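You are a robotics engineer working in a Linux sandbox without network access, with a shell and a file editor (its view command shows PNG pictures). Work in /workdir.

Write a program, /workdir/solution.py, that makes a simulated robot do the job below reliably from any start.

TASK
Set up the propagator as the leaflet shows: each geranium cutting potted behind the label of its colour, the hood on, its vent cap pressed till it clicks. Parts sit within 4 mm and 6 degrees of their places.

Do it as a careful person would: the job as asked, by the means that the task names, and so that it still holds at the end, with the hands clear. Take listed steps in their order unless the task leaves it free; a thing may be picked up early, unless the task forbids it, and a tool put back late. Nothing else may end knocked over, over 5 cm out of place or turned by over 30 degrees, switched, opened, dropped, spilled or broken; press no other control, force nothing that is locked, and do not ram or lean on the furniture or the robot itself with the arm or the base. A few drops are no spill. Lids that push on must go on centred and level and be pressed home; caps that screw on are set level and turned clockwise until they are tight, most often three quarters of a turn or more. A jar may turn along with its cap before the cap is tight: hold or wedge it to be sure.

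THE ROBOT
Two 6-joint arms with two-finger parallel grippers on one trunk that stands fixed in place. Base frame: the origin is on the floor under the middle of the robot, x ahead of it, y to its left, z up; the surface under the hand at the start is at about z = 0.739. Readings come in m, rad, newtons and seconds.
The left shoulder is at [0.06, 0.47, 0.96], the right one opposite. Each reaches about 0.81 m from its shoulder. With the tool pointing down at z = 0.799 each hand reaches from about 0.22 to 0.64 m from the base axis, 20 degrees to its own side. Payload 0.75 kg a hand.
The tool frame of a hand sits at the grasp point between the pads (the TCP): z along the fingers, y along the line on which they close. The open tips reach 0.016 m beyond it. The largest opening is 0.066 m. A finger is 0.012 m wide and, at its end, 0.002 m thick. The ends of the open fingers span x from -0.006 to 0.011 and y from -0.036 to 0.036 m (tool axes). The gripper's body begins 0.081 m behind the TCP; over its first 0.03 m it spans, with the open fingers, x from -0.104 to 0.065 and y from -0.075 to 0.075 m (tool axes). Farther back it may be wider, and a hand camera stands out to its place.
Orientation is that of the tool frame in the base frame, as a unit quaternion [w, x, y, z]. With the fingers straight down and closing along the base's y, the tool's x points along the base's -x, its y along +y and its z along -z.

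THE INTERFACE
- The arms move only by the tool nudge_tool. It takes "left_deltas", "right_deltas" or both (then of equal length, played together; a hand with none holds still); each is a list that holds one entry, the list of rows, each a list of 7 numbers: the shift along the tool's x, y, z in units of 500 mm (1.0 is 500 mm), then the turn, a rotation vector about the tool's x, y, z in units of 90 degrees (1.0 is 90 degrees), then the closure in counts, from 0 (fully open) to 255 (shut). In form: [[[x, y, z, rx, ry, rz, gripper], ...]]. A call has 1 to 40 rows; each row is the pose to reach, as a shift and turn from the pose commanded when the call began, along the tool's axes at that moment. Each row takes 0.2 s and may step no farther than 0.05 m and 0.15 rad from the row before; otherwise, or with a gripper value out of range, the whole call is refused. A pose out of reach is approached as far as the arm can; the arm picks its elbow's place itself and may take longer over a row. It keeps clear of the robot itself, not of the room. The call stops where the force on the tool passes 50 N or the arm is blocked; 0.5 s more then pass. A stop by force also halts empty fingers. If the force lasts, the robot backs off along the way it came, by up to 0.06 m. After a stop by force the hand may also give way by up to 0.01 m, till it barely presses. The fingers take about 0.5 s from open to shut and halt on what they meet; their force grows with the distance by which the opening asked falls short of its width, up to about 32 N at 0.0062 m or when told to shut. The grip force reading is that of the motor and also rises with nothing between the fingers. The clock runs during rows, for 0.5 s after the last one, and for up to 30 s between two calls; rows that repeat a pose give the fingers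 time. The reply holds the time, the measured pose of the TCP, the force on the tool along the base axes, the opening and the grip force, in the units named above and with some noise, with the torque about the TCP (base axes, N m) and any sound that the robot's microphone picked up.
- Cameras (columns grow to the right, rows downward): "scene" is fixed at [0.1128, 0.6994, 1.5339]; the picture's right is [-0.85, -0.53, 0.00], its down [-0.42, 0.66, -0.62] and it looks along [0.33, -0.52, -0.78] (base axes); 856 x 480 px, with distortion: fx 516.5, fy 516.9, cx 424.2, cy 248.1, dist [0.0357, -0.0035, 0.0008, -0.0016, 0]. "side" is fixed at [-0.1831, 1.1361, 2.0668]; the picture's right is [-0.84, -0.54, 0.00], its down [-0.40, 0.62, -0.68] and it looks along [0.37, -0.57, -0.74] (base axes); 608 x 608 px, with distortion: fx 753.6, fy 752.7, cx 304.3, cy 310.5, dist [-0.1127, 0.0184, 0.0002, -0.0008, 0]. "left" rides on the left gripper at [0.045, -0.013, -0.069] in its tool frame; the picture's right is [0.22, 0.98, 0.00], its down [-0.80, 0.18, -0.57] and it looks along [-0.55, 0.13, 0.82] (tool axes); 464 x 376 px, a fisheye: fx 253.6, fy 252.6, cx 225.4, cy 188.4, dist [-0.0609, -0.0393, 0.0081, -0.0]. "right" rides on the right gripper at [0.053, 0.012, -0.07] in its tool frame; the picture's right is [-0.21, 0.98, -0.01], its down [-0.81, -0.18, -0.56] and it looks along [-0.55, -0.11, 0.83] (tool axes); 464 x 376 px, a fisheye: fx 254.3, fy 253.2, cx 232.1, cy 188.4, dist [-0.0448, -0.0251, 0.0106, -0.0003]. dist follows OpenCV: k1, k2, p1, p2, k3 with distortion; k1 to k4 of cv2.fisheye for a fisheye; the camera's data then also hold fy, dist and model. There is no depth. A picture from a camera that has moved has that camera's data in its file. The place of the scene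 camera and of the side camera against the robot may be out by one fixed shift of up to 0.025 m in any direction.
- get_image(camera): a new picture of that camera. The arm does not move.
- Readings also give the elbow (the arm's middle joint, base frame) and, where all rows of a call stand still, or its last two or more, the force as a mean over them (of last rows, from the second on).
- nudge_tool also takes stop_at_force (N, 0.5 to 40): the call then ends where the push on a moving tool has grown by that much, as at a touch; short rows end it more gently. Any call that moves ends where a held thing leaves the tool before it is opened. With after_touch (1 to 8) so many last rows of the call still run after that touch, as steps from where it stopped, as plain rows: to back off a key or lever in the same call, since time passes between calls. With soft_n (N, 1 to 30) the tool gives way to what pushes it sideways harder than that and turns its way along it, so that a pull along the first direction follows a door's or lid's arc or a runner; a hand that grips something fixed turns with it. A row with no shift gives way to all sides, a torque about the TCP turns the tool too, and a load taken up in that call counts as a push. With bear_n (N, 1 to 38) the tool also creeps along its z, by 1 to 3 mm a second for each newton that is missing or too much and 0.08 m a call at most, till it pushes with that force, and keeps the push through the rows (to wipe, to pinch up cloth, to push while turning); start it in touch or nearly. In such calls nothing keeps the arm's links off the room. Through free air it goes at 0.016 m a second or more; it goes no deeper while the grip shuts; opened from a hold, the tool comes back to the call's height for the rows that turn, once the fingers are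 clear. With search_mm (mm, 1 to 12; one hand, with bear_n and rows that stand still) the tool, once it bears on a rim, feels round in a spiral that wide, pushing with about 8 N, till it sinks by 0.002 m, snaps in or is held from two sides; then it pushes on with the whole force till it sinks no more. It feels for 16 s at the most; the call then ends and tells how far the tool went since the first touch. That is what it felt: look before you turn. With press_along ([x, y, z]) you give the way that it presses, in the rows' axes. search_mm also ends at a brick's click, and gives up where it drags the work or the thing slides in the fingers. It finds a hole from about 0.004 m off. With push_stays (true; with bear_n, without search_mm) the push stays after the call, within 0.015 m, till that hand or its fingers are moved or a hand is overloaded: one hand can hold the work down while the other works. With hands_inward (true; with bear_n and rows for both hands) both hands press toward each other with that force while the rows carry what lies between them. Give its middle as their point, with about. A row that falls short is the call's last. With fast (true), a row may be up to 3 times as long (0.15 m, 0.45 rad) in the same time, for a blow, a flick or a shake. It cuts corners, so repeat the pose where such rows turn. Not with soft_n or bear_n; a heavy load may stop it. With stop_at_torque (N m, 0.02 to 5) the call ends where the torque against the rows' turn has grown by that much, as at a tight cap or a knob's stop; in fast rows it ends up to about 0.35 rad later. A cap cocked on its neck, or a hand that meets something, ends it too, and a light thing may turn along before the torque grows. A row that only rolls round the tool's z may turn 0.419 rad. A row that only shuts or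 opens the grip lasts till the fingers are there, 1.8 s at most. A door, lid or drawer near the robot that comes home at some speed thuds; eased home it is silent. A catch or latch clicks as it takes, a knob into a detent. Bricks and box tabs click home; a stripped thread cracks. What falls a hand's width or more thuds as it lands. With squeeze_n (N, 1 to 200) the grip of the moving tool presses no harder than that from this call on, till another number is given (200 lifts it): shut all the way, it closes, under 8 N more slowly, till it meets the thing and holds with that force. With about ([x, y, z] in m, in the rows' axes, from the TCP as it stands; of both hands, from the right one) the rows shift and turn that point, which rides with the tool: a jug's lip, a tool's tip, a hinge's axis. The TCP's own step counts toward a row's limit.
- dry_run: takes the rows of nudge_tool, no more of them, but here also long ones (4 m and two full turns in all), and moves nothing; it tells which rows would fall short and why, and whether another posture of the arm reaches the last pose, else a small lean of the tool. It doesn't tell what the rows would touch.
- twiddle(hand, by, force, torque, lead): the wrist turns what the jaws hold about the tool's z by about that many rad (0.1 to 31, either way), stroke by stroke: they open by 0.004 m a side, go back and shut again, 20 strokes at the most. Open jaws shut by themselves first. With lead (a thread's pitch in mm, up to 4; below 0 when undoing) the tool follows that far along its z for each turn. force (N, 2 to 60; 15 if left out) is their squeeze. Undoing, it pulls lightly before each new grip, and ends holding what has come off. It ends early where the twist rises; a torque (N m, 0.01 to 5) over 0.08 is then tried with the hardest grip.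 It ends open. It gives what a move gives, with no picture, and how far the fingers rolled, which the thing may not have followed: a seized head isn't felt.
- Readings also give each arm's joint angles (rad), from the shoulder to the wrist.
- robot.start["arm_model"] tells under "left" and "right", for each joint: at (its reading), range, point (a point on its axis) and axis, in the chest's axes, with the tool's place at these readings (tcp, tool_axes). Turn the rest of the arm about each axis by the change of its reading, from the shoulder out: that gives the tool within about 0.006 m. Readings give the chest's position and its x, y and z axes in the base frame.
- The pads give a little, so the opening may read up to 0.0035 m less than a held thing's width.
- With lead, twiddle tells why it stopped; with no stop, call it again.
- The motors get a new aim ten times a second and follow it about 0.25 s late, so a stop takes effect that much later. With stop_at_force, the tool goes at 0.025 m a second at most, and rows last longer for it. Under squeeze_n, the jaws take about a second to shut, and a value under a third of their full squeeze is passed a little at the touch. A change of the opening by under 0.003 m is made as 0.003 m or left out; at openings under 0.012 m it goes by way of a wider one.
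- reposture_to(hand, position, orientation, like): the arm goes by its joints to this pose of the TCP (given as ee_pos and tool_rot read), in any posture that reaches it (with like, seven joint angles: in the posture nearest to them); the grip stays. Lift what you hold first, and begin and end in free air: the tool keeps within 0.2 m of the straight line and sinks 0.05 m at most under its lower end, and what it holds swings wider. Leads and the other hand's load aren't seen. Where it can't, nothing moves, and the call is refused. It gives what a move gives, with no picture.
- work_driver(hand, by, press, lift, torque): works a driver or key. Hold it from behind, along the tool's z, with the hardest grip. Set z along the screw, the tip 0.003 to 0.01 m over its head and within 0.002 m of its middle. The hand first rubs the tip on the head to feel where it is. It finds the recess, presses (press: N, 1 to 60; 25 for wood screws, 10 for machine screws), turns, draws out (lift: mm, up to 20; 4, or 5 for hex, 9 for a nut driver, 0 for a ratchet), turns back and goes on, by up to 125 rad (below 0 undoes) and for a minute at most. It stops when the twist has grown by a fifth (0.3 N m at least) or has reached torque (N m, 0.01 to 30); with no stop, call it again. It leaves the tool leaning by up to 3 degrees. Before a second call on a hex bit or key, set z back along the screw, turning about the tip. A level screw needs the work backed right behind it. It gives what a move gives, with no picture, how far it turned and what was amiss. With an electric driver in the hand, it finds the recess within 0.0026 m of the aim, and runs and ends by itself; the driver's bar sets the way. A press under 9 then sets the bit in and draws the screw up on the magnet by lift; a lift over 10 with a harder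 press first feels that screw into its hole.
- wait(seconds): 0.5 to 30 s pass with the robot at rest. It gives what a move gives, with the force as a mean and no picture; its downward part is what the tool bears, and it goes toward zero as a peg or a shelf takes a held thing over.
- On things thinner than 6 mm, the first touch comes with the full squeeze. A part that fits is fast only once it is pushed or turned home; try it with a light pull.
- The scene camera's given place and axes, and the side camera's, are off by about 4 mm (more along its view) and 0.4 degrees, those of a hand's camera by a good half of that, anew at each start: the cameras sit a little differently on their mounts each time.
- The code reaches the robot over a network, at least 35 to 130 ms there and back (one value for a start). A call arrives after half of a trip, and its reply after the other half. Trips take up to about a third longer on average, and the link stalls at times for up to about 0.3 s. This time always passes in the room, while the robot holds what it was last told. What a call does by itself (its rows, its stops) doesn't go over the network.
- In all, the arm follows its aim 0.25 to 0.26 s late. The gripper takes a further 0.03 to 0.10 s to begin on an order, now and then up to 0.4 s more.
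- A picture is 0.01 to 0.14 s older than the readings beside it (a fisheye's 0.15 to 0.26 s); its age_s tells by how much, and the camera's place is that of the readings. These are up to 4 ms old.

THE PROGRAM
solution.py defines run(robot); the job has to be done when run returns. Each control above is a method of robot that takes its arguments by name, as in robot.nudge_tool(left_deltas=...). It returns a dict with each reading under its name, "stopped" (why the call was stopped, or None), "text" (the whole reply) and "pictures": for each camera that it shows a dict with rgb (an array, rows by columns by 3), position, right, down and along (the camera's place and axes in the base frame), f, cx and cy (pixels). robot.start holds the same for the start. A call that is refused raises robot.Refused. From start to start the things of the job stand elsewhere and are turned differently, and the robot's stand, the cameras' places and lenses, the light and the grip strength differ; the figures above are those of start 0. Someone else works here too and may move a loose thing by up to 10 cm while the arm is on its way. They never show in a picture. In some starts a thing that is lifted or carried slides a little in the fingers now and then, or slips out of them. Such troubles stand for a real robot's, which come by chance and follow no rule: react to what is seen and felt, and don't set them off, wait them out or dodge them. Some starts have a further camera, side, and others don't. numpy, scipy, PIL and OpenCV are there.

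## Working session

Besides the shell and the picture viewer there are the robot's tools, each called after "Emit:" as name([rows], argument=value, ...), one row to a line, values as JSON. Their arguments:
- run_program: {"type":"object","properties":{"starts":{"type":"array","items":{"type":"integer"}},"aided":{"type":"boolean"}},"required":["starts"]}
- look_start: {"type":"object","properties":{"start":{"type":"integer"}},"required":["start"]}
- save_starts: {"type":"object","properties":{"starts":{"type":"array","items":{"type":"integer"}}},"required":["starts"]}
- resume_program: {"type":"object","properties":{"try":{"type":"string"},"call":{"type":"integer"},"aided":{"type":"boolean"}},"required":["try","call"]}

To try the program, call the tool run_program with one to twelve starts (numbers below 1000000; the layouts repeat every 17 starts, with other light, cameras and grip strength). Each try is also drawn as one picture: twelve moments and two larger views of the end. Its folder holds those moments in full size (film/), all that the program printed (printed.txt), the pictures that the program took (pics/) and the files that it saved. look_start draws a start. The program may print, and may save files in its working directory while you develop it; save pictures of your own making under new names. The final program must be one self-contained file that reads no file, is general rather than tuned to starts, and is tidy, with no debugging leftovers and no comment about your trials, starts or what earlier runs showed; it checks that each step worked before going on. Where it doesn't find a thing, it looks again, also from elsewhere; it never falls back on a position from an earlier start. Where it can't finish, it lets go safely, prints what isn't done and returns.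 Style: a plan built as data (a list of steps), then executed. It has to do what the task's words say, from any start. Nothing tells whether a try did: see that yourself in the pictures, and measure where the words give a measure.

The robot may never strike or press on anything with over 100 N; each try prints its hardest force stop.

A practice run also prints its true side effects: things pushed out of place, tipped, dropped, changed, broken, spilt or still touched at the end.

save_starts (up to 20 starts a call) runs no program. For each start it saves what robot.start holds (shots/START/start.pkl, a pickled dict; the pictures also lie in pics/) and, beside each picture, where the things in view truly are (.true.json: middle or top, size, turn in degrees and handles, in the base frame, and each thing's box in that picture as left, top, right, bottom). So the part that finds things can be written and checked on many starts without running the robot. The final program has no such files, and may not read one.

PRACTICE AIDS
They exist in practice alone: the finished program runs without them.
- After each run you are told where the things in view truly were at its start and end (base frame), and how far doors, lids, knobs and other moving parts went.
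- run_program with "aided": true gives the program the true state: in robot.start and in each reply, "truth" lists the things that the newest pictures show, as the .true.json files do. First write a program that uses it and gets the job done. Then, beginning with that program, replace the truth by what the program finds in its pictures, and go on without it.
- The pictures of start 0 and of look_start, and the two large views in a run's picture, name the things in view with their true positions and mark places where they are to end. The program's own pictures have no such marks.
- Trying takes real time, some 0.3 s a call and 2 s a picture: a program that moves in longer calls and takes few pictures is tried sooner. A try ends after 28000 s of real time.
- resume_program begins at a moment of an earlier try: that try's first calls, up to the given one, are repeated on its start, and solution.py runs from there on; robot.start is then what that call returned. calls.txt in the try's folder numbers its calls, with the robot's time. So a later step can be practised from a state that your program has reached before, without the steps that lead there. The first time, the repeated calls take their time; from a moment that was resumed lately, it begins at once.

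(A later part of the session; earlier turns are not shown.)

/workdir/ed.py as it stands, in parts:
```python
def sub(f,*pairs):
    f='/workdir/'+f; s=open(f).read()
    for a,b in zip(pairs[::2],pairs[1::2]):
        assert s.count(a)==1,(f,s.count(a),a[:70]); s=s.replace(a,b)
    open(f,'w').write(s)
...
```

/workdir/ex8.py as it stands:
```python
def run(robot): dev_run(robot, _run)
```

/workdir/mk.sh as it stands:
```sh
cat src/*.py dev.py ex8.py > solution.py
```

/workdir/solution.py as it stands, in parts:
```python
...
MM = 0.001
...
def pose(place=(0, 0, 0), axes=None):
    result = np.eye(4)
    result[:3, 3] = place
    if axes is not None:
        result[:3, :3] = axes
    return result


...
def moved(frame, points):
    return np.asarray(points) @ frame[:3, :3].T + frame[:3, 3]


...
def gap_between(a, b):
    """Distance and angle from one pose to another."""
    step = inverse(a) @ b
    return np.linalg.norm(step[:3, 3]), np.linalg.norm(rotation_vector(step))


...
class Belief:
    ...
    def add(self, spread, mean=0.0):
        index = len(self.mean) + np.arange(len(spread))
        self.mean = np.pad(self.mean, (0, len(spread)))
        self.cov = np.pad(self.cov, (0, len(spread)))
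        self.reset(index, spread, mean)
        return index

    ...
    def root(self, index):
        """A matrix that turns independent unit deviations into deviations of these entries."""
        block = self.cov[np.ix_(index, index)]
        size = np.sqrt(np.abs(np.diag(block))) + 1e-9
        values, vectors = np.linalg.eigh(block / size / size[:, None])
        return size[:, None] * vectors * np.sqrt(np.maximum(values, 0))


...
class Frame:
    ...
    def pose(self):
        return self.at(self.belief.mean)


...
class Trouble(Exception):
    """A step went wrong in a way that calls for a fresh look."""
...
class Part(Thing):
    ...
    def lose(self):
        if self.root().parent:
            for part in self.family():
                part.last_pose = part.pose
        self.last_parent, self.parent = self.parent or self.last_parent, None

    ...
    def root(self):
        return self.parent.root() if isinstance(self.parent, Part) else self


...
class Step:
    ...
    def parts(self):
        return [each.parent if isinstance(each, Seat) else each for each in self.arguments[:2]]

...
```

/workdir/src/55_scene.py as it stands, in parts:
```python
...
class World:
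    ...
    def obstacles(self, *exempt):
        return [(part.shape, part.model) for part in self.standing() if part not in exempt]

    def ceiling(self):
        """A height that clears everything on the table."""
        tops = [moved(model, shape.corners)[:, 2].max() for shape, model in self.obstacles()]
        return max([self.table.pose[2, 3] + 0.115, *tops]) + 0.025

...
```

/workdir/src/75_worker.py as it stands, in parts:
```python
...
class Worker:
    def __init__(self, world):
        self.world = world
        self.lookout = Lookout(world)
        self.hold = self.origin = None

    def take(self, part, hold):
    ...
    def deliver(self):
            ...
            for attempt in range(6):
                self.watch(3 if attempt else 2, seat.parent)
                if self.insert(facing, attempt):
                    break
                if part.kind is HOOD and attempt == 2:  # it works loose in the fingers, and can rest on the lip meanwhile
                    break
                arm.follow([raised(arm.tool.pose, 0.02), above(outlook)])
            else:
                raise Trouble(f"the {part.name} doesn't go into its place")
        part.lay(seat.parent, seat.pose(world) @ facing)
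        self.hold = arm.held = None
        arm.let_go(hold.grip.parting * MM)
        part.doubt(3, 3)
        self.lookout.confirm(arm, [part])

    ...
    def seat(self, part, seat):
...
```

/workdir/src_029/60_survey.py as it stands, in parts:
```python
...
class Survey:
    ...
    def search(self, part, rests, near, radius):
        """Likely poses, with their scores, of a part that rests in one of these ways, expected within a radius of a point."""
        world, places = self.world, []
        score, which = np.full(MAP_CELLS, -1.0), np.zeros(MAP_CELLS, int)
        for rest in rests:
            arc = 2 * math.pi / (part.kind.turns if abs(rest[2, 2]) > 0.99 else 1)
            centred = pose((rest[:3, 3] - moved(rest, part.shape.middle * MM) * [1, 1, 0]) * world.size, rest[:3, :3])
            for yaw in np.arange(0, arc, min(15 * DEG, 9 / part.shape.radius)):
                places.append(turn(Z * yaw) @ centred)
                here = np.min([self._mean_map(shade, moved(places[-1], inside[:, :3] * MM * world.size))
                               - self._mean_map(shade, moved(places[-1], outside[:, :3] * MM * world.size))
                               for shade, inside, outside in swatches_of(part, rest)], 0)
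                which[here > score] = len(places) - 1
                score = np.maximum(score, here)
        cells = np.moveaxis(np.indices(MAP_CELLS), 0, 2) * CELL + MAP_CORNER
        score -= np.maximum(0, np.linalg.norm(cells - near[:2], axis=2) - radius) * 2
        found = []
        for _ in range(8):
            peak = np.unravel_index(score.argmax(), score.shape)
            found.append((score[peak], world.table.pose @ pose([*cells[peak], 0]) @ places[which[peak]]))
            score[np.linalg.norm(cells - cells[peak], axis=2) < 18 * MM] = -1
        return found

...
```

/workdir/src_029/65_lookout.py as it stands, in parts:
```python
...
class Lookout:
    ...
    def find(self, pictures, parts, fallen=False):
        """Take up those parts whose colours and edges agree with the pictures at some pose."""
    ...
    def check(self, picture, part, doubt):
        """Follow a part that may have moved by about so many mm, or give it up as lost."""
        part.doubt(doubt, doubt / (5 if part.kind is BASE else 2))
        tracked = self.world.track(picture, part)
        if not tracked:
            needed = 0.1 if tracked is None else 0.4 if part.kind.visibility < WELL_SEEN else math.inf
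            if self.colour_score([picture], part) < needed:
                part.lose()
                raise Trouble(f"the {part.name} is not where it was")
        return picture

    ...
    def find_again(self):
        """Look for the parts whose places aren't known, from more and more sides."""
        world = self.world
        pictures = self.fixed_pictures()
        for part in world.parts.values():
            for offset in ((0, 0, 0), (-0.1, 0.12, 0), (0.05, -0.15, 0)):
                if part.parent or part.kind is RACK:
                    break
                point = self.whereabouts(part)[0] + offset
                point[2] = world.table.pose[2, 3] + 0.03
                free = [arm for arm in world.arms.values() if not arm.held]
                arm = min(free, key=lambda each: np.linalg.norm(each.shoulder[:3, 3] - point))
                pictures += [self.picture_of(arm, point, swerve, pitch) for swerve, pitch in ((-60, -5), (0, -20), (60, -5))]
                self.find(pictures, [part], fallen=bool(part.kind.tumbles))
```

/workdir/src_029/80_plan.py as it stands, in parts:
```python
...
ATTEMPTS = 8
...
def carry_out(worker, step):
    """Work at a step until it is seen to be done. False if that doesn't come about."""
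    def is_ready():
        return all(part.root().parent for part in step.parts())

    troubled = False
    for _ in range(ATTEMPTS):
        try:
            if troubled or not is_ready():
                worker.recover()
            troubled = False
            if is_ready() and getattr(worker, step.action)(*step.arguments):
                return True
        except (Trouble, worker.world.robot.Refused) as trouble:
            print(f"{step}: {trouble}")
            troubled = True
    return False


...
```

View /workdir/runs/031_start108/film.png

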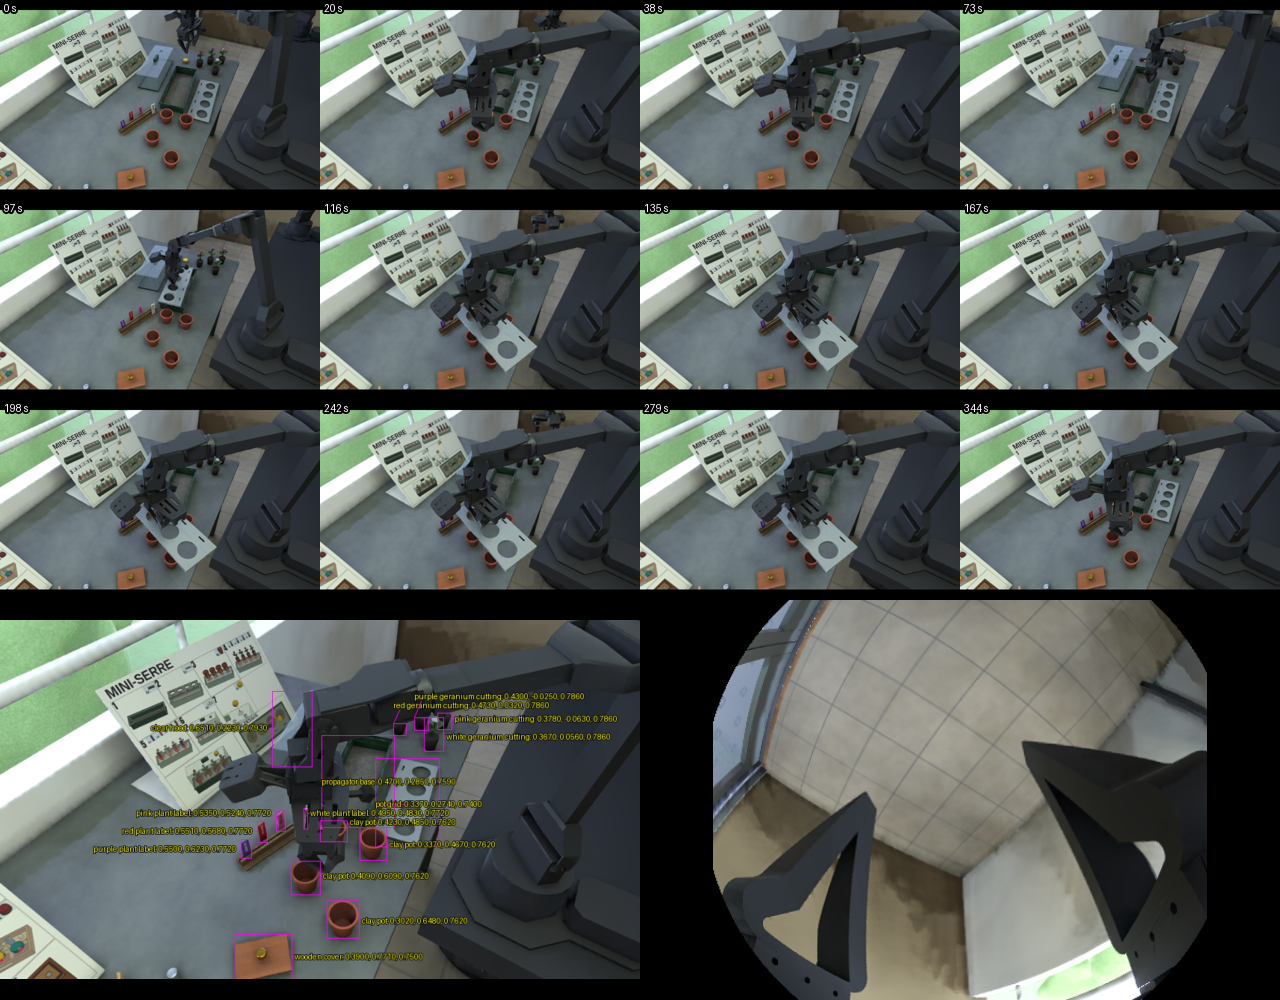

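```bash
cd /workdir && cp -r src src_031 && cp solution.py solution_031.py; ls runs/031_start108 runs/031_start108/pics | head -80; sed -n 1,60p runs/031_start108/calls.txt | cut -c1-100; sed -n 120,200p dev.py
```

```text
runs/031_start108:
calls.txt
film
film.png
pics
printed.txt
solution.py

runs/031_start108/pics:
000_left.json
000_left.png
000_right.json
000_right.png
000_scene.json
000_scene.png
000_side.json
000_side.png
010_scene.json
010_scene.png
011_side.json
011_side.png
015_right.json
015_right.png
017_right.json
017_right.png
020_right.json
020_right.png
022_right.json
022_right.png
025_right.json
025_right.png
030_left.json
030_left.png
033_left.json
033_left.png
035_left.json
035_left.png
038_left.json
038_left.png
040_left.json
040_left.png
043_left.json
043_left.png
046_left.json
046_left.png
049_left.json
049_left.png
051_left.json
051_left.png
058_left.json
058_left.png
064_left.json
064_left.png
068_scene.json
068_scene.png
069_side.json
069_side.png
073_right.json
073_right.png
075_right.json
075_right.png
077_right.json
077_right.png
084_left.json
084_left.png
088_scene.json
088_scene.png
089_side.json
089_side.png
092_right.json
092_right.png
095_right.json
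095_right.png
097_right.json
097_right.png
103_left.json
103_left.png
107_scene.json
107_scene.png
108_side.json
1 1.4 s nudge_tool
2 2.2 s reposture_to
3 5.6 s nudge_tool
4 6.8 s nudge_tool
5 7.6 s reposture_to
6 12.2 s nudge_tool
7 13.0 s nudge_tool
8 13.0 s get_image
9 13.1 s get_image
10 19.5 s nudge_tool
11 20.3 s nudge_tool
12 20.3 s get_image
13 22.5 s nudge_tool
14 22.5 s get_image
15 25.5 s nudge_tool
16 25.5 s get_image
17 29.9 s nudge_tool
18 29.9 s get_image
19 32.5 s nudge_tool
20 32.5 s get_image
21 37.3 s nudge_tool
22 38.3 s nudge_tool
23 41.0 s nudge_tool
24 41.1 s get_image
25 43.5 s nudge_tool
26 43.6 s get_image
27 46.2 s nudge_tool
28 46.2 s get_image
29 50.6 s nudge_tool
30 50.6 s get_image
31 53.0 s nudge_tool
32 53.1 s get_image
33 56.1 s nudge_tool
34 56.2 s get_image
35 73.0 s nudge_tool
36 73.1 s get_image
37 74.1 s nudge_tool
38 76.1 s nudge_tool
39 76.2 s get_image
40 78.0 s nudge_tool
41 78.1 s get_image
42 79.7 s nudge_tool
43 81.3 s nudge_tool
44 84.3 s nudge_tool
45 87.0 s nudge_tool
46 87.1 s get_image
47 90.2 s nudge_tool
48 94.8 s nudge_tool
49 97.3 s nudge_tool
50 97.6 s get_image
51 99.8 s nudge_tool
52 103.9 s nudge_tool
53 104.0 s get_image
54 104.1 s get_image
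55 108.7 s nudge_tool
56 110.3 s nudge_tool
57 110.4 s get_image
58 113.2 s nudge_tool
59 113.2 s get_image
60 116.0 s nudge_tool
    if PRESS: log("BEAR", k.get("bear_n"), wdiff(a.tool.pose, PRESS[0])[:3], a.force)
    return x
_route, _carry, _run = choose_route, carry_out, run
def choose_route(w, p, *a):
    t = time.process_time(); h = _route(w, p, *a); log("ROUTE", p.name, "%.1f" % h.cost, h.arm and (h.arm.side, round(180 - lean(h.tool) / DEG), h.grip.drawback, h.seat.parent is w.table and h.seat.local[:3, 3] / MM), "%.0fs" % (time.process_time() - t)); return h
def carry_out(k, step):
    
    if str(step) not in CHECKS: checkpoint(k.world, str(step))
    CHECKS["tabletop"] = k.world.tabletop; return _carry(k, step)
def print(*a): log("PRINT", *a)
def dev_run(robot, body):
    global REC
    REC = Rec(robot)
    try: body(REC)
    except Exception:
        log(traceback.format_exc()); _print(traceback.format_exc()[-200:])
    finally:
        pickle.dump(dict(start=START[0] if START else robot.start, snaps=SNAPS, calls=REC.calls, checks=CHECKS), open("dev.pkl", "wb"))
CHECKS, START = {}, []
def checkpoint(w, name):
    CHECKS[name] = snapshot(w); log("=== CHECKPOINT", name)
def resumed(run, name):
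    d = pickle.load(open(f"/workdir/runs/{run}/dev.pkl", "rb")); REC.start = d["start"]; START.append(d["start"])
    w = World(REC); restore(w, d["checks"][name]); return w
XS = dict(zip(LEAFLET_ORDER, 68 * (np.arange(4) - 1.5)))
```

```bash
cd /workdir && python - <<'E'
import cv2,numpy as np
d='runs/031_start108/pics/'
im=[cv2.imread(d+n+'.png') for n in ('058_left','064_left','084_left')]
cv2.imwrite('v/a.png',cv2.resize(np.hstack(im),None,fx=1.2,fy=1.2))
E
sh mk.sh
```

```text
(no output)
```

View /workdir/v/a.png

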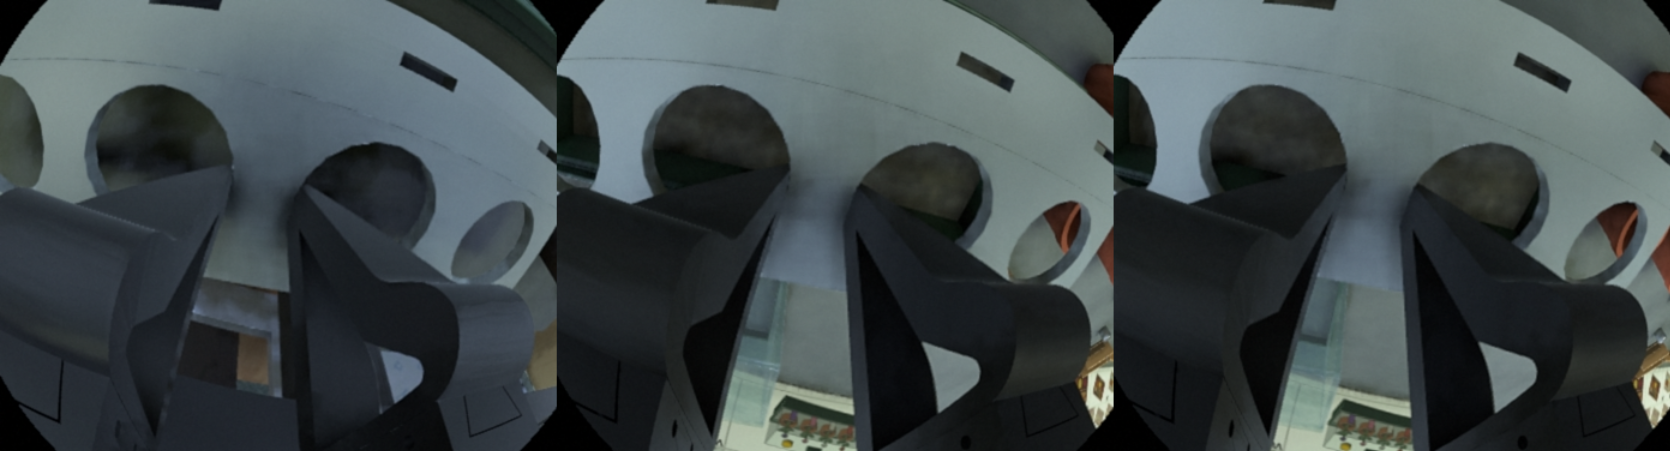

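```bash
cd /workdir && cat ed.py && python - <<'E'
from ed import *
sub('src/65_lookout.py','''    def __init__(self, world):
        self.world = world

    def fixed_pictures''','''    def __init__(self, world):
        self.world = world
        self.vouched = set()  # parts that were missed during this step, yet turned out not to have moved

    def fixed_pictures''')
sub('src/65_lookout.py','''        if not tracked:
            needed''','''        if not tracked and part not in self.vouched:
            needed''')
sub('src/65_lookout.py','''                self.find(pictures, [part], fallen=bool(part.kind.tumbles))
''','''                self.find(pictures, [part], fallen=bool(part.kind.tumbles))
                self.vouched.discard(part)
                if part.parent and part.last_parent and gap_between(part.pose, part.last_pose)[0] < 5 * MM:
                    self.vouched.add(part)
''')
sub('src/80_plan.py','''    troubled = False
    for _ in range(ATTEMPTS):''','''    troubled = False
    worker.lookout.vouched.clear()
    for _ in range(ATTEMPTS):''')
sub('src/75_worker.py','''            else:
                raise Trouble(f"the {part.name} doesn't go into its place")''','''            else:
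                seat.parent.root().lose()
                raise Trouble(f"the {part.name} doesn't go into its place")''')
sub('src/60_survey.py','''            arc = 2 * math.pi /''','''            period = 2 * math.pi /''')
sub('src/60_survey.py','''np.arange(0, arc, ''','''np.arange(0, period, ''')
E
sh mk.sh; python -c "import ast;ast.parse(open('solution.py').read())"
```

```text
def sub(f,*pairs):
    f='/workdir/'+f; s=open(f).read()
    for a,b in zip(pairs[::2],pairs[1::2]):
        assert s.count(a)==1,(f,s.count(a),a[:70]); s=s.replace(a,b)
    open(f,'w').write(s)
def between(f,a,b,new):
    f='/workdir/'+f; s=open(f).read(); i=s.index(a); j=s.index(b,i+1) if b else len(s); open(f,'w').write(s[:i]+new+s[j:])
```

```bash
cd /workdir && python - <<'E'
from ed import *
sub('src/55_scene.py','''        """A height that clears everything on the table."""
        tops = [moved(model, shape.corners)[:, 2].max() for shape, model in self.obstacles()]
        return max([self.table.pose[2, 3] + 0.115, *tops]) + 0.025''','''        """A height that clears everything on the table, also what is out of sight."""
        tops = [moved(model, shape.corners)[:, 2].max() for shape, model in self.obstacles()]
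        tallest = 0.16 if self.parts["hood"].parent is self.parts["base"] else 0.115
        return max([self.table.pose[2, 3] + tallest, *tops]) + 0.025''')
E
sh mk.sh; python -c "import ast;ast.parse(open('solution.py').read())"
```

```text
(no output)
```

Emit:
run_program(starts=[108,113,104,103,105,115,116,117], aided=true)

```text
start 108: the program ran to its end; ended at 418 s after 238 calls; force stops 0; side effects: none; picture: runs/032_start108/film.png
truly, at the start (base frame, m): propagator base middle [0.47, 0.285, 0.759], turned -75.0 degrees; pot grid middle [0.337, 0.275, 0.74], turned 102.0 degrees; clay pot middle [0.337, 0.467, 0.762], turned -82.0 degrees; red geranium cutting middle [0.473, 0.032, 0.786], turned -52.0 degrees; red plant label middle [0.551, 0.568, 0.772], turned 81.0 degrees; clay pot middle [0.302, 0.648, 0.762], turned -80.0 degrees; white geranium cutting middle [0.367, 0.056, 0.786], turned -60.0 degrees; white plant label middle [0.495, 0.483, 0.772], turned -113.0 degrees; clay pot middle [0.423, 0.485, 0.762], turned -82.0 degrees; pink geranium cutting middle [0.378, -0.063, 0.786], turned -99.0 degrees; pink plant label middle [0.535, 0.524, 0.772], turned -98.0 degrees; clay pot middle [0.409, 0.609, 0.762], turned -103.0 degrees; purple geranium cutting middle [0.43, -0.025, 0.786], turned 119.0 degrees; purple plant label middle [0.55, 0.623, 0.772], turned -106.0 degrees; clear hood middle [0.651, 0.223, 0.793], turned -75.0 degrees; vent cap middle [0.566, 0.036, 0.745], turned -113.0 degrees
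truly, at the end (base frame, m): propagator base middle [0.468, 0.285, 0.759], turned -75.0 degrees; pot grid middle [0.46, 0.317, 0.769], turned -75.0 degrees; clay pot middle [0.337, 0.467, 0.762], turned -82.0 degrees; red geranium cutting middle [0.473, 0.032, 0.786], turned -52.0 degrees; red plant label middle [0.551, 0.568, 0.772], turned 81.0 degrees; clay pot middle [0.302, 0.648, 0.762], turned -80.0 degrees; white geranium cutting middle [0.367, 0.056, 0.786], turned -60.0 degrees; white plant label middle [0.495, 0.483, 0.772], turned -113.0 degrees; clay pot middle [0.423, 0.485, 0.762], turned -82.0 degrees; pink geranium cutting middle [0.378, -0.063, 0.786], turned -99.0 degrees; pink plant label middle [0.535, 0.524, 0.772], turned -98.0 degrees; clay pot middle [0.409, 0.609, 0.762], turned -103.0 degrees; purple geranium cutting middle [0.43, -0.025, 0.786], turned 119.0 degrees; purple plant label middle [0.55, 0.623, 0.772], turned -106.0 degrees; clear hood middle [0.651, 0.223, 0.793], turned -75.0 degrees; wooden cover middle [0.39, 0.771, 0.75], turned -136.0 degrees

start 113: the program ran to its end; ended at 1044 s after 607 calls; force stops 0; side effects: none; picture: runs/032_start113/film.png
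truly, at the start (base frame, m): propagator base middle [0.47, 0.264, 0.767], turned -93.0 degrees; pot grid middle [0.338, 0.278, 0.748], turned -93.0 degrees; clay pot middle [0.327, 0.462, 0.769], turned -95.0 degrees; red geranium cutting middle [0.345, 0.097, 0.792], turned -58.0 degrees; red plant label middle [0.536, 0.499, 0.778], turned 62.0 degrees; clay pot middle [0.379, 0.615, 0.769], turned -52.0 degrees; white geranium cutting middle [0.464, -0.004, 0.792], turned -7.0 degrees; white plant label middle [0.569, 0.632, 0.778], turned -110.0 degrees; clay pot middle [0.446, 0.476, 0.769], turned -101.0 degrees; pink geranium cutting middle [0.345, -0.073, 0.792], turned -54.0 degrees; pink plant label middle [0.536, 0.542, 0.778], turned -110.0 degrees; clay pot middle [0.437, 0.549, 0.769], turned -92.0 degrees; purple geranium cutting middle [0.494, 0.083, 0.792], turned -53.0 degrees; purple plant label middle [0.535, 0.585, 0.778], turned 74.0 degrees; clear hood middle [0.623, 0.299, 0.798], turned -89.0 degrees; vent cap middle [0.64, 0.121, 0.753], turned -86.0 degrees
truly, at the end (base frame, m): propagator base middle [0.47, 0.263, 0.767], turned -94.0 degrees; pot grid middle [0.471, 0.263, 0.774], turned -93.0 degrees; clay pot middle [0.487, 0.357, 0.776], turned -52.0 degrees; red geranium cutting middle [0.484, 0.359, 0.803], turned -117.0 degrees; red plant label middle [0.442, 0.36, 0.781], turned 87.0 degrees; clay pot middle [0.48, 0.23, 0.776], turned -132.0 degrees; white geranium cutting middle [0.486, 0.292, 0.803], turned 110.0 degrees; white plant label middle [0.438, 0.297, 0.781], turned 86.0 degrees; clay pot middle [0.484, 0.294, 0.776], turned -59.0 degrees; pink geranium cutting middle [0.477, 0.231, 0.803], turned 46.0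 degrees; pink plant label middle [0.435, 0.233, 0.781], turned 86.0 degrees; clay pot middle [0.476, 0.167, 0.776], turned -79.0 degrees; purple geranium cutting middle [0.479, 0.166, 0.803], turned -71.0 degrees; purple plant label middle [0.431, 0.17, 0.781], turned -94.0 degrees; clear hood middle [0.469, 0.263, 0.836], turned -94.0 degrees; vent cap middle [0.464, 0.18, 0.877], turned -89.0 degrees

start 104: the program ran to its end; ended at 948 s after 522 calls; force stops 0; side effects: none; picture: runs/032_start104/film.png
truly, at the start (base frame, m): propagator base middle [0.464, 0.041, 0.754], turned -107.0 degrees; pot grid middle [0.318, 0.101, 0.736], turned 88.0 degrees; clay pot middle [0.323, 0.297, 0.756], turned -73.0 degrees; red geranium cutting middle [0.358, -0.245, 0.779], turned -78.0 degrees; red plant label middle [0.52, 0.389, 0.767], turned 125.0 degrees; clay pot middle [0.33, 0.394, 0.756], turned -100.0 degrees; white geranium cutting middle [0.407, -0.302, 0.779], turned -90.0 degrees; white plant label middle [0.532, 0.357, 0.767], turned 115.0 degrees; clay pot middle [0.439, 0.252, 0.756], turned -93.0 degrees; pink geranium cutting middle [0.45, -0.211, 0.779], turned -113.0 degrees; pink plant label middle [0.574, 0.324, 0.767], turned 101.0 degrees; clay pot middle [0.414, 0.328, 0.756], turned -80.0 degrees; purple geranium cutting middle [0.327, -0.085, 0.779], turned -99.0 degrees; purple plant label middle [0.586, 0.269, 0.767], turned 113.0 degrees; clear hood middle [0.616, 0.019, 0.786], turned -101.0 degrees; vent cap middle [0.536, -0.202, 0.741], turned -103.0 degrees
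truly, at the end (base frame, m): propagator base middle [0.462, 0.043, 0.754], turned -107.0 degrees; pot grid middle [0.461, 0.044, 0.762], turned -107.0 degrees; clay pot middle [0.5, 0.13, 0.764], turned -61.0 degrees; red geranium cutting middle [0.501, 0.128, 0.79], turned -2.0 degrees; red plant label middle [0.457, 0.144, 0.769], turned 73.0 degrees; clay pot middle [0.482, 0.07, 0.764], turned 20.0 degrees; white geranium cutting middle [0.481, 0.071, 0.79], turned -126.0 degrees; white plant label middle [0.437, 0.084, 0.769], turned 73.0 degrees; clay pot middle [0.444, -0.051, 0.764], turned -93.0 degrees; pink geranium cutting middle [0.464, 0.01, 0.79], turned -59.0 degrees; pink plant label middle [0.418, 0.024, 0.769], turned 73.0 degrees; clay pot middle [0.463, 0.01, 0.764], turned 67.0 degrees; purple geranium cutting middle [0.445, -0.053, 0.79], turned -98.0 degrees; purple plant label middle [0.399, -0.037, 0.769], turned 73.0 degrees; clear hood middle [0.46, 0.042, 0.823], turned -107.0 degrees; vent cap middle [0.435, -0.038, 0.865], turned -91.0 degrees

start 103: the program ran to its end; ended at 955 s after 525 calls; force stops 0; side effects: none; picture: runs/032_start103/film.png
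truly, at the start (base frame, m): propagator base middle [0.487, 0.141, 0.773], turned -90.0 degrees; pot grid middle [0.352, 0.152, 0.753], turned -92.0 degrees; clay pot middle [0.358, 0.352, 0.775], turned -127.0 degrees; red geranium cutting middle [0.442, -0.067, 0.8], turned -118.0 degrees; red plant label middle [0.563, 0.482, 0.785], turned 73.0 degrees; clay pot middle [0.291, 0.507, 0.775], turned -98.0 degrees; white geranium cutting middle [0.356, -0.17, 0.8], turned -126.0 degrees; white plant label middle [0.532, 0.391, 0.785], turned 93.0 degrees; clay pot middle [0.456, 0.343, 0.775], turned -71.0 degrees; pink geranium cutting middle [0.362, -0.034, 0.8], turned -134.0 degrees; pink plant label middle [0.564, 0.428, 0.785], turned 82.0 degrees; clay pot middle [0.396, 0.481, 0.775], turned -118.0 degrees; purple geranium cutting middle [0.472, -0.187, 0.8], turned -43.0 degrees; purple plant label middle [0.531, 0.343, 0.785], turned 88.0 degrees; clear hood middle [0.65, 0.07, 0.807], turned -83.0 degrees; vent cap middle [0.601, -0.119, 0.758], turned -98.0 degrees
truly, at the end (base frame, m): propagator base middle [0.481, 0.146, 0.773], turned -90.0 degrees; pot grid middle [0.48, 0.145, 0.781], turned -90.0 degrees; clay pot middle [0.493, 0.18, 0.783], turned -169.0 degrees; red geranium cutting middle [0.494, 0.245, 0.812], turned 33.0 degrees; red plant label middle [0.443, 0.248, 0.788], turned 90.0 degrees; clay pot middle [0.493, 0.044, 0.783], turned 51.0 degrees; white geranium cutting middle [0.495, 0.178, 0.812], turned 112.0 degrees; white plant label middle [0.443, 0.18, 0.788], turned 88.0 degrees; clay pot middle [0.493, 0.247, 0.783], turned 34.0 degrees; pink geranium cutting middle [0.495, 0.111, 0.812], turned -151.0 degrees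; pink plant label middle [0.444, 0.112, 0.788], turned 90.0 degrees; clay pot middle [0.493, 0.112, 0.783], turned 134.0 degrees; purple geranium cutting middle [0.495, 0.043, 0.812], turned -72.0 degrees; purple plant label middle [0.443, 0.044, 0.788], turned 89.0 degrees; clear hood middle [0.481, 0.147, 0.847], turned -90.0 degrees; vent cap middle [0.481, 0.057, 0.891], turned -52.0 degrees

start 105: the program ran to its end; ended at 1114 s after 617 calls; force stops 0; side effects: none; picture: runs/032_start105/film.png
truly, at the start (base frame, m): propagator base middle [0.501, 0.128, 0.769], turned -86.0 degrees; pot grid middle [0.356, 0.111, 0.75], turned -91.0 degrees; clay pot middle [0.33, 0.309, 0.772], turned -77.0 degrees; red geranium cutting middle [0.485, -0.154, 0.795], turned -123.0 degrees; red plant label middle [0.605, 0.401, 0.782], turned -133.0 degrees; clay pot middle [0.325, 0.464, 0.772], turned -55.0 degrees; white geranium cutting middle [0.424, -0.177, 0.795], turned -61.0 degrees; white plant label middle [0.535, 0.327, 0.782], turned 51.0 degrees; clay pot middle [0.459, 0.365, 0.772], turned -165.0 degrees; pink geranium cutting middle [0.434, -0.094, 0.795], turned -73.0 degrees; pink plant label middle [0.556, 0.372, 0.782], turned -123.0 degrees; clay pot middle [0.43, 0.452, 0.772], turned -85.0 degrees; purple geranium cutting middle [0.344, -0.085, 0.795], turned -105.0 degrees; purple plant label middle [0.627, 0.437, 0.782], turned 62.0 degrees; clear hood middle [0.652, 0.111, 0.802], turned -86.0 degrees; vent cap middle [0.632, -0.142, 0.755], turned -84.0 degrees
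truly, at the end (base frame, m): propagator base middle [0.496, 0.124, 0.769], turned -87.0 degrees; pot grid middle [0.496, 0.125, 0.778], turned -87.0 degrees; clay pot middle [0.51, 0.093, 0.779], turned -132.0 degrees; red geranium cutting middle [0.503, 0.221, 0.807], turned -26.0 degrees; red plant label middle [0.456, 0.222, 0.784], turned -87.0 degrees; clay pot middle [0.506, 0.159, 0.779], turned -142.0 degrees; white geranium cutting middle [0.505, 0.16, 0.807], turned -55.0 degrees; white plant label middle [0.459, 0.156, 0.784], turned -87.0 degrees; clay pot middle [0.512, 0.027, 0.779], turned 48.0 degrees; pink geranium cutting middle [0.509, 0.093, 0.807], turned 25.0 degrees; pink plant label middle [0.461, 0.09, 0.784], turned 93.0 degrees; clay pot middle [0.503, 0.225, 0.779], turned -140.0 degrees; purple geranium cutting middle [0.515, 0.026, 0.807], turned -64.0 degrees; purple plant label middle [0.465, 0.024, 0.784], turned -88.0 degrees; clear hood middle [0.496, 0.124, 0.841], turned -87.0 degrees; vent cap middle [0.501, 0.036, 0.885], turned -36.0 degrees

start 115: the program ran to its end; ended at 952 s after 518 calls; force stops 0; side effects: none; picture: runs/032_start115/film.png
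truly, at the start (base frame, m): propagator base middle [0.53, 0.135, 0.77], turned -87.0 degrees; pot grid middle [0.391, 0.117, 0.75], turned -83.0 degrees; clay pot middle [0.342, 0.332, 0.772], turned -90.0 degrees; red geranium cutting middle [0.423, -0.221, 0.796], turned -96.0 degrees; red plant label middle [0.586, 0.482, 0.782], turned 118.0 degrees; clay pot middle [0.325, 0.423, 0.772], turned -70.0 degrees; white geranium cutting middle [0.582, -0.089, 0.796], turned -103.0 degrees; white plant label middle [0.566, 0.45, 0.782], turned 104.0 degrees; clay pot middle [0.438, 0.348, 0.772], turned -87.0 degrees; pink geranium cutting middle [0.434, -0.091, 0.796], turned 150.0 degrees; pink plant label middle [0.605, 0.41, 0.782], turned 106.0 degrees; clay pot middle [0.516, 0.391, 0.772], turned -85.0 degrees; purple geranium cutting middle [0.519, -0.21, 0.796], turned -86.0 degrees; purple plant label middle [0.601, 0.361, 0.782], turned 112.0 degrees; clear hood middle [0.688, 0.1, 0.803], turned -95.0 degrees; vent cap middle [0.666, -0.158, 0.755], turned 43.0 degrees
truly, at the end (base frame, m): propagator base middle [0.525, 0.135, 0.77], turned -88.0 degrees; pot grid middle [0.524, 0.135, 0.778], turned -88.0 degrees; clay pot middle [0.54, 0.033, 0.78], turned -163.0 degrees; red geranium cutting middle [0.531, 0.236, 0.808], turned -92.0 degrees; red plant label middle [0.485, 0.235, 0.785], turned 92.0 degrees; clay pot middle [0.536, 0.169, 0.78], turned -53.0 degrees; white geranium cutting middle [0.537, 0.17, 0.808], turned -138.0 degrees; white plant label middle [0.487, 0.168, 0.785], turned 92.0 degrees; clay pot middle [0.534, 0.237, 0.78], turned -99.0 degrees; pink geranium cutting middle [0.539, 0.1, 0.808], turned -150.0 degrees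; pink plant label middle [0.488, 0.1, 0.785], turned 92.0 degrees; clay pot middle [0.538, 0.101, 0.78], turned -141.0 degrees; purple geranium cutting middle [0.542, 0.031, 0.808], turned -101.0 degrees; purple plant label middle [0.491, 0.032, 0.785], turned 92.0 degrees; clear hood middle [0.524, 0.135, 0.843], turned -88.0 degrees; vent cap middle [0.527, 0.046, 0.888], turned 43.0 degrees

start 116: the program ran to its end; ended at 966 s after 508 calls; force stops 0; side effects: none; picture: runs/032_start116/film.png
truly, at the start (base frame, m): propagator base middle [0.539, 0.075, 0.765], turned -95.0 degrees; pot grid middle [0.385, 0.098, 0.746], turned -97.0 degrees; clay pot middle [0.366, 0.317, 0.767], turned -80.0 degrees; red geranium cutting middle [0.498, -0.181, 0.791], turned -86.0 degrees; red plant label middle [0.621, 0.424, 0.777], turned -121.0 degrees; clay pot middle [0.422, 0.484, 0.767], turned -57.0 degrees; white geranium cutting middle [0.329, -0.115, 0.791], turned -112.0 degrees; white plant label middle [0.608, 0.365, 0.777], turned 74.0 degrees; clay pot middle [0.495, 0.292, 0.767], turned -91.0 degrees; pink geranium cutting middle [0.449, -0.115, 0.791], turned -119.0 degrees; pink plant label middle [0.559, 0.303, 0.777], turned -95.0 degrees; clay pot middle [0.517, 0.365, 0.767], turned -97.0 degrees; purple geranium cutting middle [0.379, -0.169, 0.791], turned -97.0 degrees; purple plant label middle [0.595, 0.337, 0.777], turned 77.0 degrees; clear hood middle [0.708, 0.061, 0.798], turned -100.0 degrees; vent cap middle [0.556, -0.212, 0.751], turned -136.0 degrees
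truly, at the end (base frame, m): propagator base middle [0.534, 0.073, 0.765], turned -96.0 degrees; pot grid middle [0.533, 0.073, 0.773], turned -96.0 degrees; clay pot middle [0.556, 0.171, 0.775], turned -86.0 degrees; red geranium cutting middle [0.554, 0.17, 0.803], turned -91.0 degrees; red plant label middle [0.509, 0.176, 0.78], turned 84.0 degrees; clay pot middle [0.535, -0.027, 0.775], turned -43.0 degrees; white geranium cutting middle [0.549, 0.106, 0.803], turned -42.0 degrees; white plant label middle [0.501, 0.11, 0.78], turned -96.0 degrees; clay pot middle [0.542, 0.039, 0.775], turned -65.0 degrees; pink geranium cutting middle [0.543, 0.038, 0.803], turned 169.0 degrees; pink plant label middle [0.494, 0.043, 0.78], turned -96.0 degrees; clay pot middle [0.549, 0.105, 0.775], turned -100.0 degrees; purple geranium cutting middle [0.534, -0.027, 0.803], turned 152.0 degrees; purple plant label middle [0.486, -0.022, 0.78], turned 84.0 degrees; clear hood middle [0.535, 0.074, 0.837], turned -96.0 degrees; vent cap middle [0.526, -0.013, 0.881], turned -98.0 degrees

start 117: the program ran to its end; ended at 932 s after 509 calls; force stops 0; side effects: none; picture: runs/032_start117/film.png
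truly, at the start (base frame, m): propagator base middle [0.488, 0.087, 0.768], turned 95.0 degrees; pot grid middle [0.334, 0.103, 0.749], turned -89.0 degrees; clay pot middle [0.316, 0.305, 0.771], turned -75.0 degrees; red geranium cutting middle [0.384, -0.209, 0.794], turned -177.0 degrees; red plant label middle [0.549, 0.495, 0.781], turned -72.0 degrees; clay pot middle [0.354, 0.438, 0.771], turned -89.0 degrees; white geranium cutting middle [0.543, -0.199, 0.794], turned -89.0 degrees; white plant label middle [0.576, 0.412, 0.781], turned 106.0 degrees; clay pot middle [0.443, 0.357, 0.771], turned -86.0 degrees; pink geranium cutting middle [0.372, -0.084, 0.794], turned 138.0 degrees; pink plant label middle [0.604, 0.363, 0.781], turned -73.0 degrees; clay pot middle [0.483, 0.458, 0.771], turned -89.0 degrees; purple geranium cutting middle [0.485, -0.109, 0.794], turned -101.0 degrees; purple plant label middle [0.596, 0.437, 0.781], turned 112.0 degrees; clear hood middle [0.652, 0.129, 0.801], turned -85.0 degrees; vent cap middle [0.651, -0.135, 0.754], turned -95.0 degrees
truly, at the end (base frame, m): propagator base middle [0.485, 0.085, 0.768], turned 94.0 degrees; pot grid middle [0.484, 0.085, 0.776], turned -86.0 degrees; clay pot middle [0.499, 0.052, 0.778], turned -131.0 degrees; red geranium cutting middle [0.489, 0.186, 0.806], turned -167.0 degrees; red plant label middle [0.441, 0.181, 0.783], turned 94.0 degrees; clay pot middle [0.503, -0.013, 0.778], turned -162.0 degrees; white geranium cutting middle [0.493, 0.119, 0.806], turned -39.0 degrees; white plant label middle [0.446, 0.115, 0.783], turned 94.0 degrees; clay pot middle [0.489, 0.184, 0.778], turned -128.0 degrees; pink geranium cutting middle [0.498, 0.051, 0.806],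 turned 141.0 degrees; pink plant label middle [0.45, 0.05, 0.783], turned -86.0 degrees; clay pot middle [0.493, 0.119, 0.778], turned -116.0 degrees; purple geranium cutting middle [0.505, -0.016, 0.806], turned -125.0 degrees; purple plant label middle [0.455, -0.016, 0.783], turned 94.0 degrees; clear hood middle [0.484, 0.084, 0.84], turned -86.0 degrees; vent cap middle [0.49, -0.002, 0.883], turned -77.0 degrees
```

```bash
cd /workdir; python sm.py 032; cat lr.sh; grep -v "  move" runs/032_start108/log.txt | sed -n 28,75p | sed 's/  */ /g' | cut -c1-150
```

```text
## 032_start103 97:moved pink pot | 191:relay-whcu | 415:relay-ca | 512:heard: snap | 525:The propagator is set up.
## 032_start104 156:relay-recu | 330:ins-rela | 409:ins-pulax2 | 511:heard: snap | 522:The propagator is set up.
## 032_start105 58:moved base | 110:moved pink pot | 145:moved white pot | 180:moved red pot | 203:relay-recu | 253:relay-whcu | 406:ins-pula | 452:ins-rela | 500:relay-ca | 553:ins-ho | 604:heard: snap | 617:The propagator is set up.
## 032_start108 34:FIND cap 0.76+0.74 e20 | 34:FIND red cutting 0.75+0.74 e21 | 34:FIND pink cutting 0.65+0.94 e18 | 34:FIND purple cutting 0.61+0.83 e19 | 34:FIND white cutting 0.75+0.81 e17 | 50:seat grid: the base GONE | 61:FIND base 0.48+0.96 e21 | 77:SEAT grid False [-2.2 1.1 1.9] 9 | 103:SEAT grid False [-0.1 0.8 2. ] 9 | 129:SEAT grid False [-0.6 -0.5 1.5] 9 | 157:SEAT grid False [-0.5 -0.4 2.1] 9 | 183:SEAT grid False [-0.7 1.2 1.8] 9 | 238:Not done: seat grid, seat purple pot, seat pink pot, seat white pot, s
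## 032_start113 269:ins-rela | 371:ins-whlax6 | 433:seat white label: the white label doesn't go into its place | 444:FIND base 0.42+0.91 e2 | 456:ins-whla | 481:SEAT white label False [-2.7 3.1 -0.6] 3 | 503:ins-whlax2 | 597:heard: snap | 607:The propagator is set up.
## 032_start115 117:moved white pot | 164:relay-recu | 211:relay-whcu | 507:heard: snap | 518:The propagator is set up.
## 032_start116 143:moved red pot | 166:relay-recu | 401:ins-pila | 493:heard: snap | 508:The propagator is set up.
## 032_start117 152:relay-recu | 199:relay-whcu | 495:heard: snap | 509:The propagator is set up.
#!/bin/bash
# lr.sh RUN firstcall lastcall [grep] [width]
sed 's/  */ /g;s/^ //' /workdir/runs/$1*/log.txt | awk -v a=$2 -v b=$3 '$1>=a&&$1<=b' | grep -E "${4:-.}" | cut -d' ' -f1,3- | cut -c1-${5:-150}
 34 57.3 ROUTE grid 0.3 ('left', 0, 0.0, False) 0s
 36 72.7 look#14 l grid n1 1.00 err[ 0.6 -13.3 0.1] yaw-0 tilt 0/0
 39 75.8 look#15 l grid n1 1.00 err[ 0.6 -13.1 0.5] yaw-0 tilt 0/0
 41 77.7 look#16 l grid n1 1.00 err[ 1. -12.9 0.8] yaw-0 tilt 0/0
 44 84.0 shut gap 17.8
 46 86.8 look#17 l grid n1 1.00 err[ 1.6 -13.7 1.1] yaw-0 tilt 0/0
 50 97.2 look#18 l base n0 None err[-6.3 21.2 1. ] yaw-0 tilt 0/0
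 50 97.2 COLOUR base 0.00
 50 97.2 PRINT seat grid: the base is not where it was
 61 115.9 FIND base 0.48+0.96 err[-7. 20.9 1. ] yaw-0 tilt 0/0 of 0.48+0.96
 66 128.4 look#24 l base n0 None err[-7. 20.9 1. ] yaw-0 tilt 0/0
 66 128.4 look#24 l grid n1 0.99 err[ 0.3 -14. 2. ] yaw0 tilt 0/0
 73 143.8 INSERT grid True [-1.2 -0.1 1.6]
 77 148.8 look#25 l base n2 0.93 err[-8.8 20.7 1. ] yaw-0 tilt 0/0
 77 148.8 SHOWS grid True 0.99
 77 148.8 SEAT grid False [-2.2 1.1 1.9] 9 err[ 0.9 -13.4 1.2] yaw0 tilt 9/9
 77 148.8 SEAT grid False [-2.2 1.1 1.9] 9 err[ 0.9 -13.4 1.2] yaw0 tilt 9/9
 77 148.8 ROUTE grid 0.3 ('left', 0, 0.0, False) 0s
 79 150.8 look#26 l grid n1 0.99 err[ 0.3 -13.3 1.4] yaw1 tilt 9/9
 82 154.9 look#27 l grid n1 0.99 err[ 0.7 -13.4 1.3] yaw1 tilt 9/9
 84 156.6 look#28 l grid n1 0.99 err[ 0.6 -13.9 1.9] yaw0 tilt 9/9
 87 162.7 shut gap 17.6
 89 165.5 look#29 l grid n1 0.99 err[ 0.8 -14.6 0.8] yaw1 tilt 9/9
 92 170.0 look#30 l base n0 None err[-7.8 20.7 1. ] yaw-0 tilt 0/0
 92 170.0 look#30 l grid n1 0.98 err[ 0.2 -14.1 1.6] yaw-0 tilt 0/1
 99 185.8 INSERT grid True [2. 0.4 1.6]
103 190.7 look#31 l base n2 0.92 err[-7.9 19.4 0.9] yaw-0 tilt 0/0
103 190.7 SHOWS grid True 0.99
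103 190.7 SEAT grid False [-0.1 0.8 2. ] 9 err[ 1. -14.9 1.3] yaw-0 tilt 9/9
103 190.7 SEAT grid False [-0.1 0.8 2. ] 9 err[ 1. -14.9 1.3] yaw-0 tilt 9/9
103 190.7 ROUTE grid 0.3 ('left', 0, 0.0, False) 0s
105 192.7 look#32 l grid n1 1.00 err[ 1.3 -14.6 1.6] yaw0 tilt 9/9
108 196.2 look#33 l grid n1 1.00 err[ 1. -14.4 0.9] yaw-0 tilt 9/9
110 198.0 look#34 l grid n1 0.98 err[ 0.9 -14.2 1. ] yaw-0 tilt 9/9
113 204.4 shut gap 17.6
115 207.2 look#35 l grid n1 0.96 err[ 0.5 -14.6 1.4] yaw-0 tilt 9/9
118 211.7 look#36 l base n0 None err[-7.9 19.4 0.9] yaw-0 tilt 0/0
118 211.7 look#36 l grid n1 0.96 err[ 0.3 -13.7 1.3] yaw0 tilt 0/1
125 228.5 INSERT grid True [ 0.1 -1.6 1.1]
129 233.5 look#37 l base n2 0.94 err[-8.9 18.5 0.9] yaw-0 tilt 0/0
129 233.5 SHOWS grid True 0.98
129 233.5 SEAT grid False [-0.6 -0.5 1.5] 9 err[ 0.6 -14.6 0.8] yaw-0 tilt 9/9
129 233.5 SEAT grid False [-0.6 -0.5 1.5] 9 err[ 0.6 -14.6 0.8] yaw-0 tilt 9/9
129 233.5 ROUTE grid 0.3 ('left', 0, 0.0, False) 0s
131 235.5 look#38 l grid n1 1.00 err[ -0.7 -12.7 0.8] yaw0 tilt 9/9
134 239.0 look#39 l grid n1 0.99 err[ 0.4 -14.4 0.5] yaw-0 tilt 9/9
136 240.7 look#40 l grid n1 0.98 err[ 1.1 -14.5 0.8] yaw-0 tilt 9/9
139 247.1 shut gap 17.6
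```

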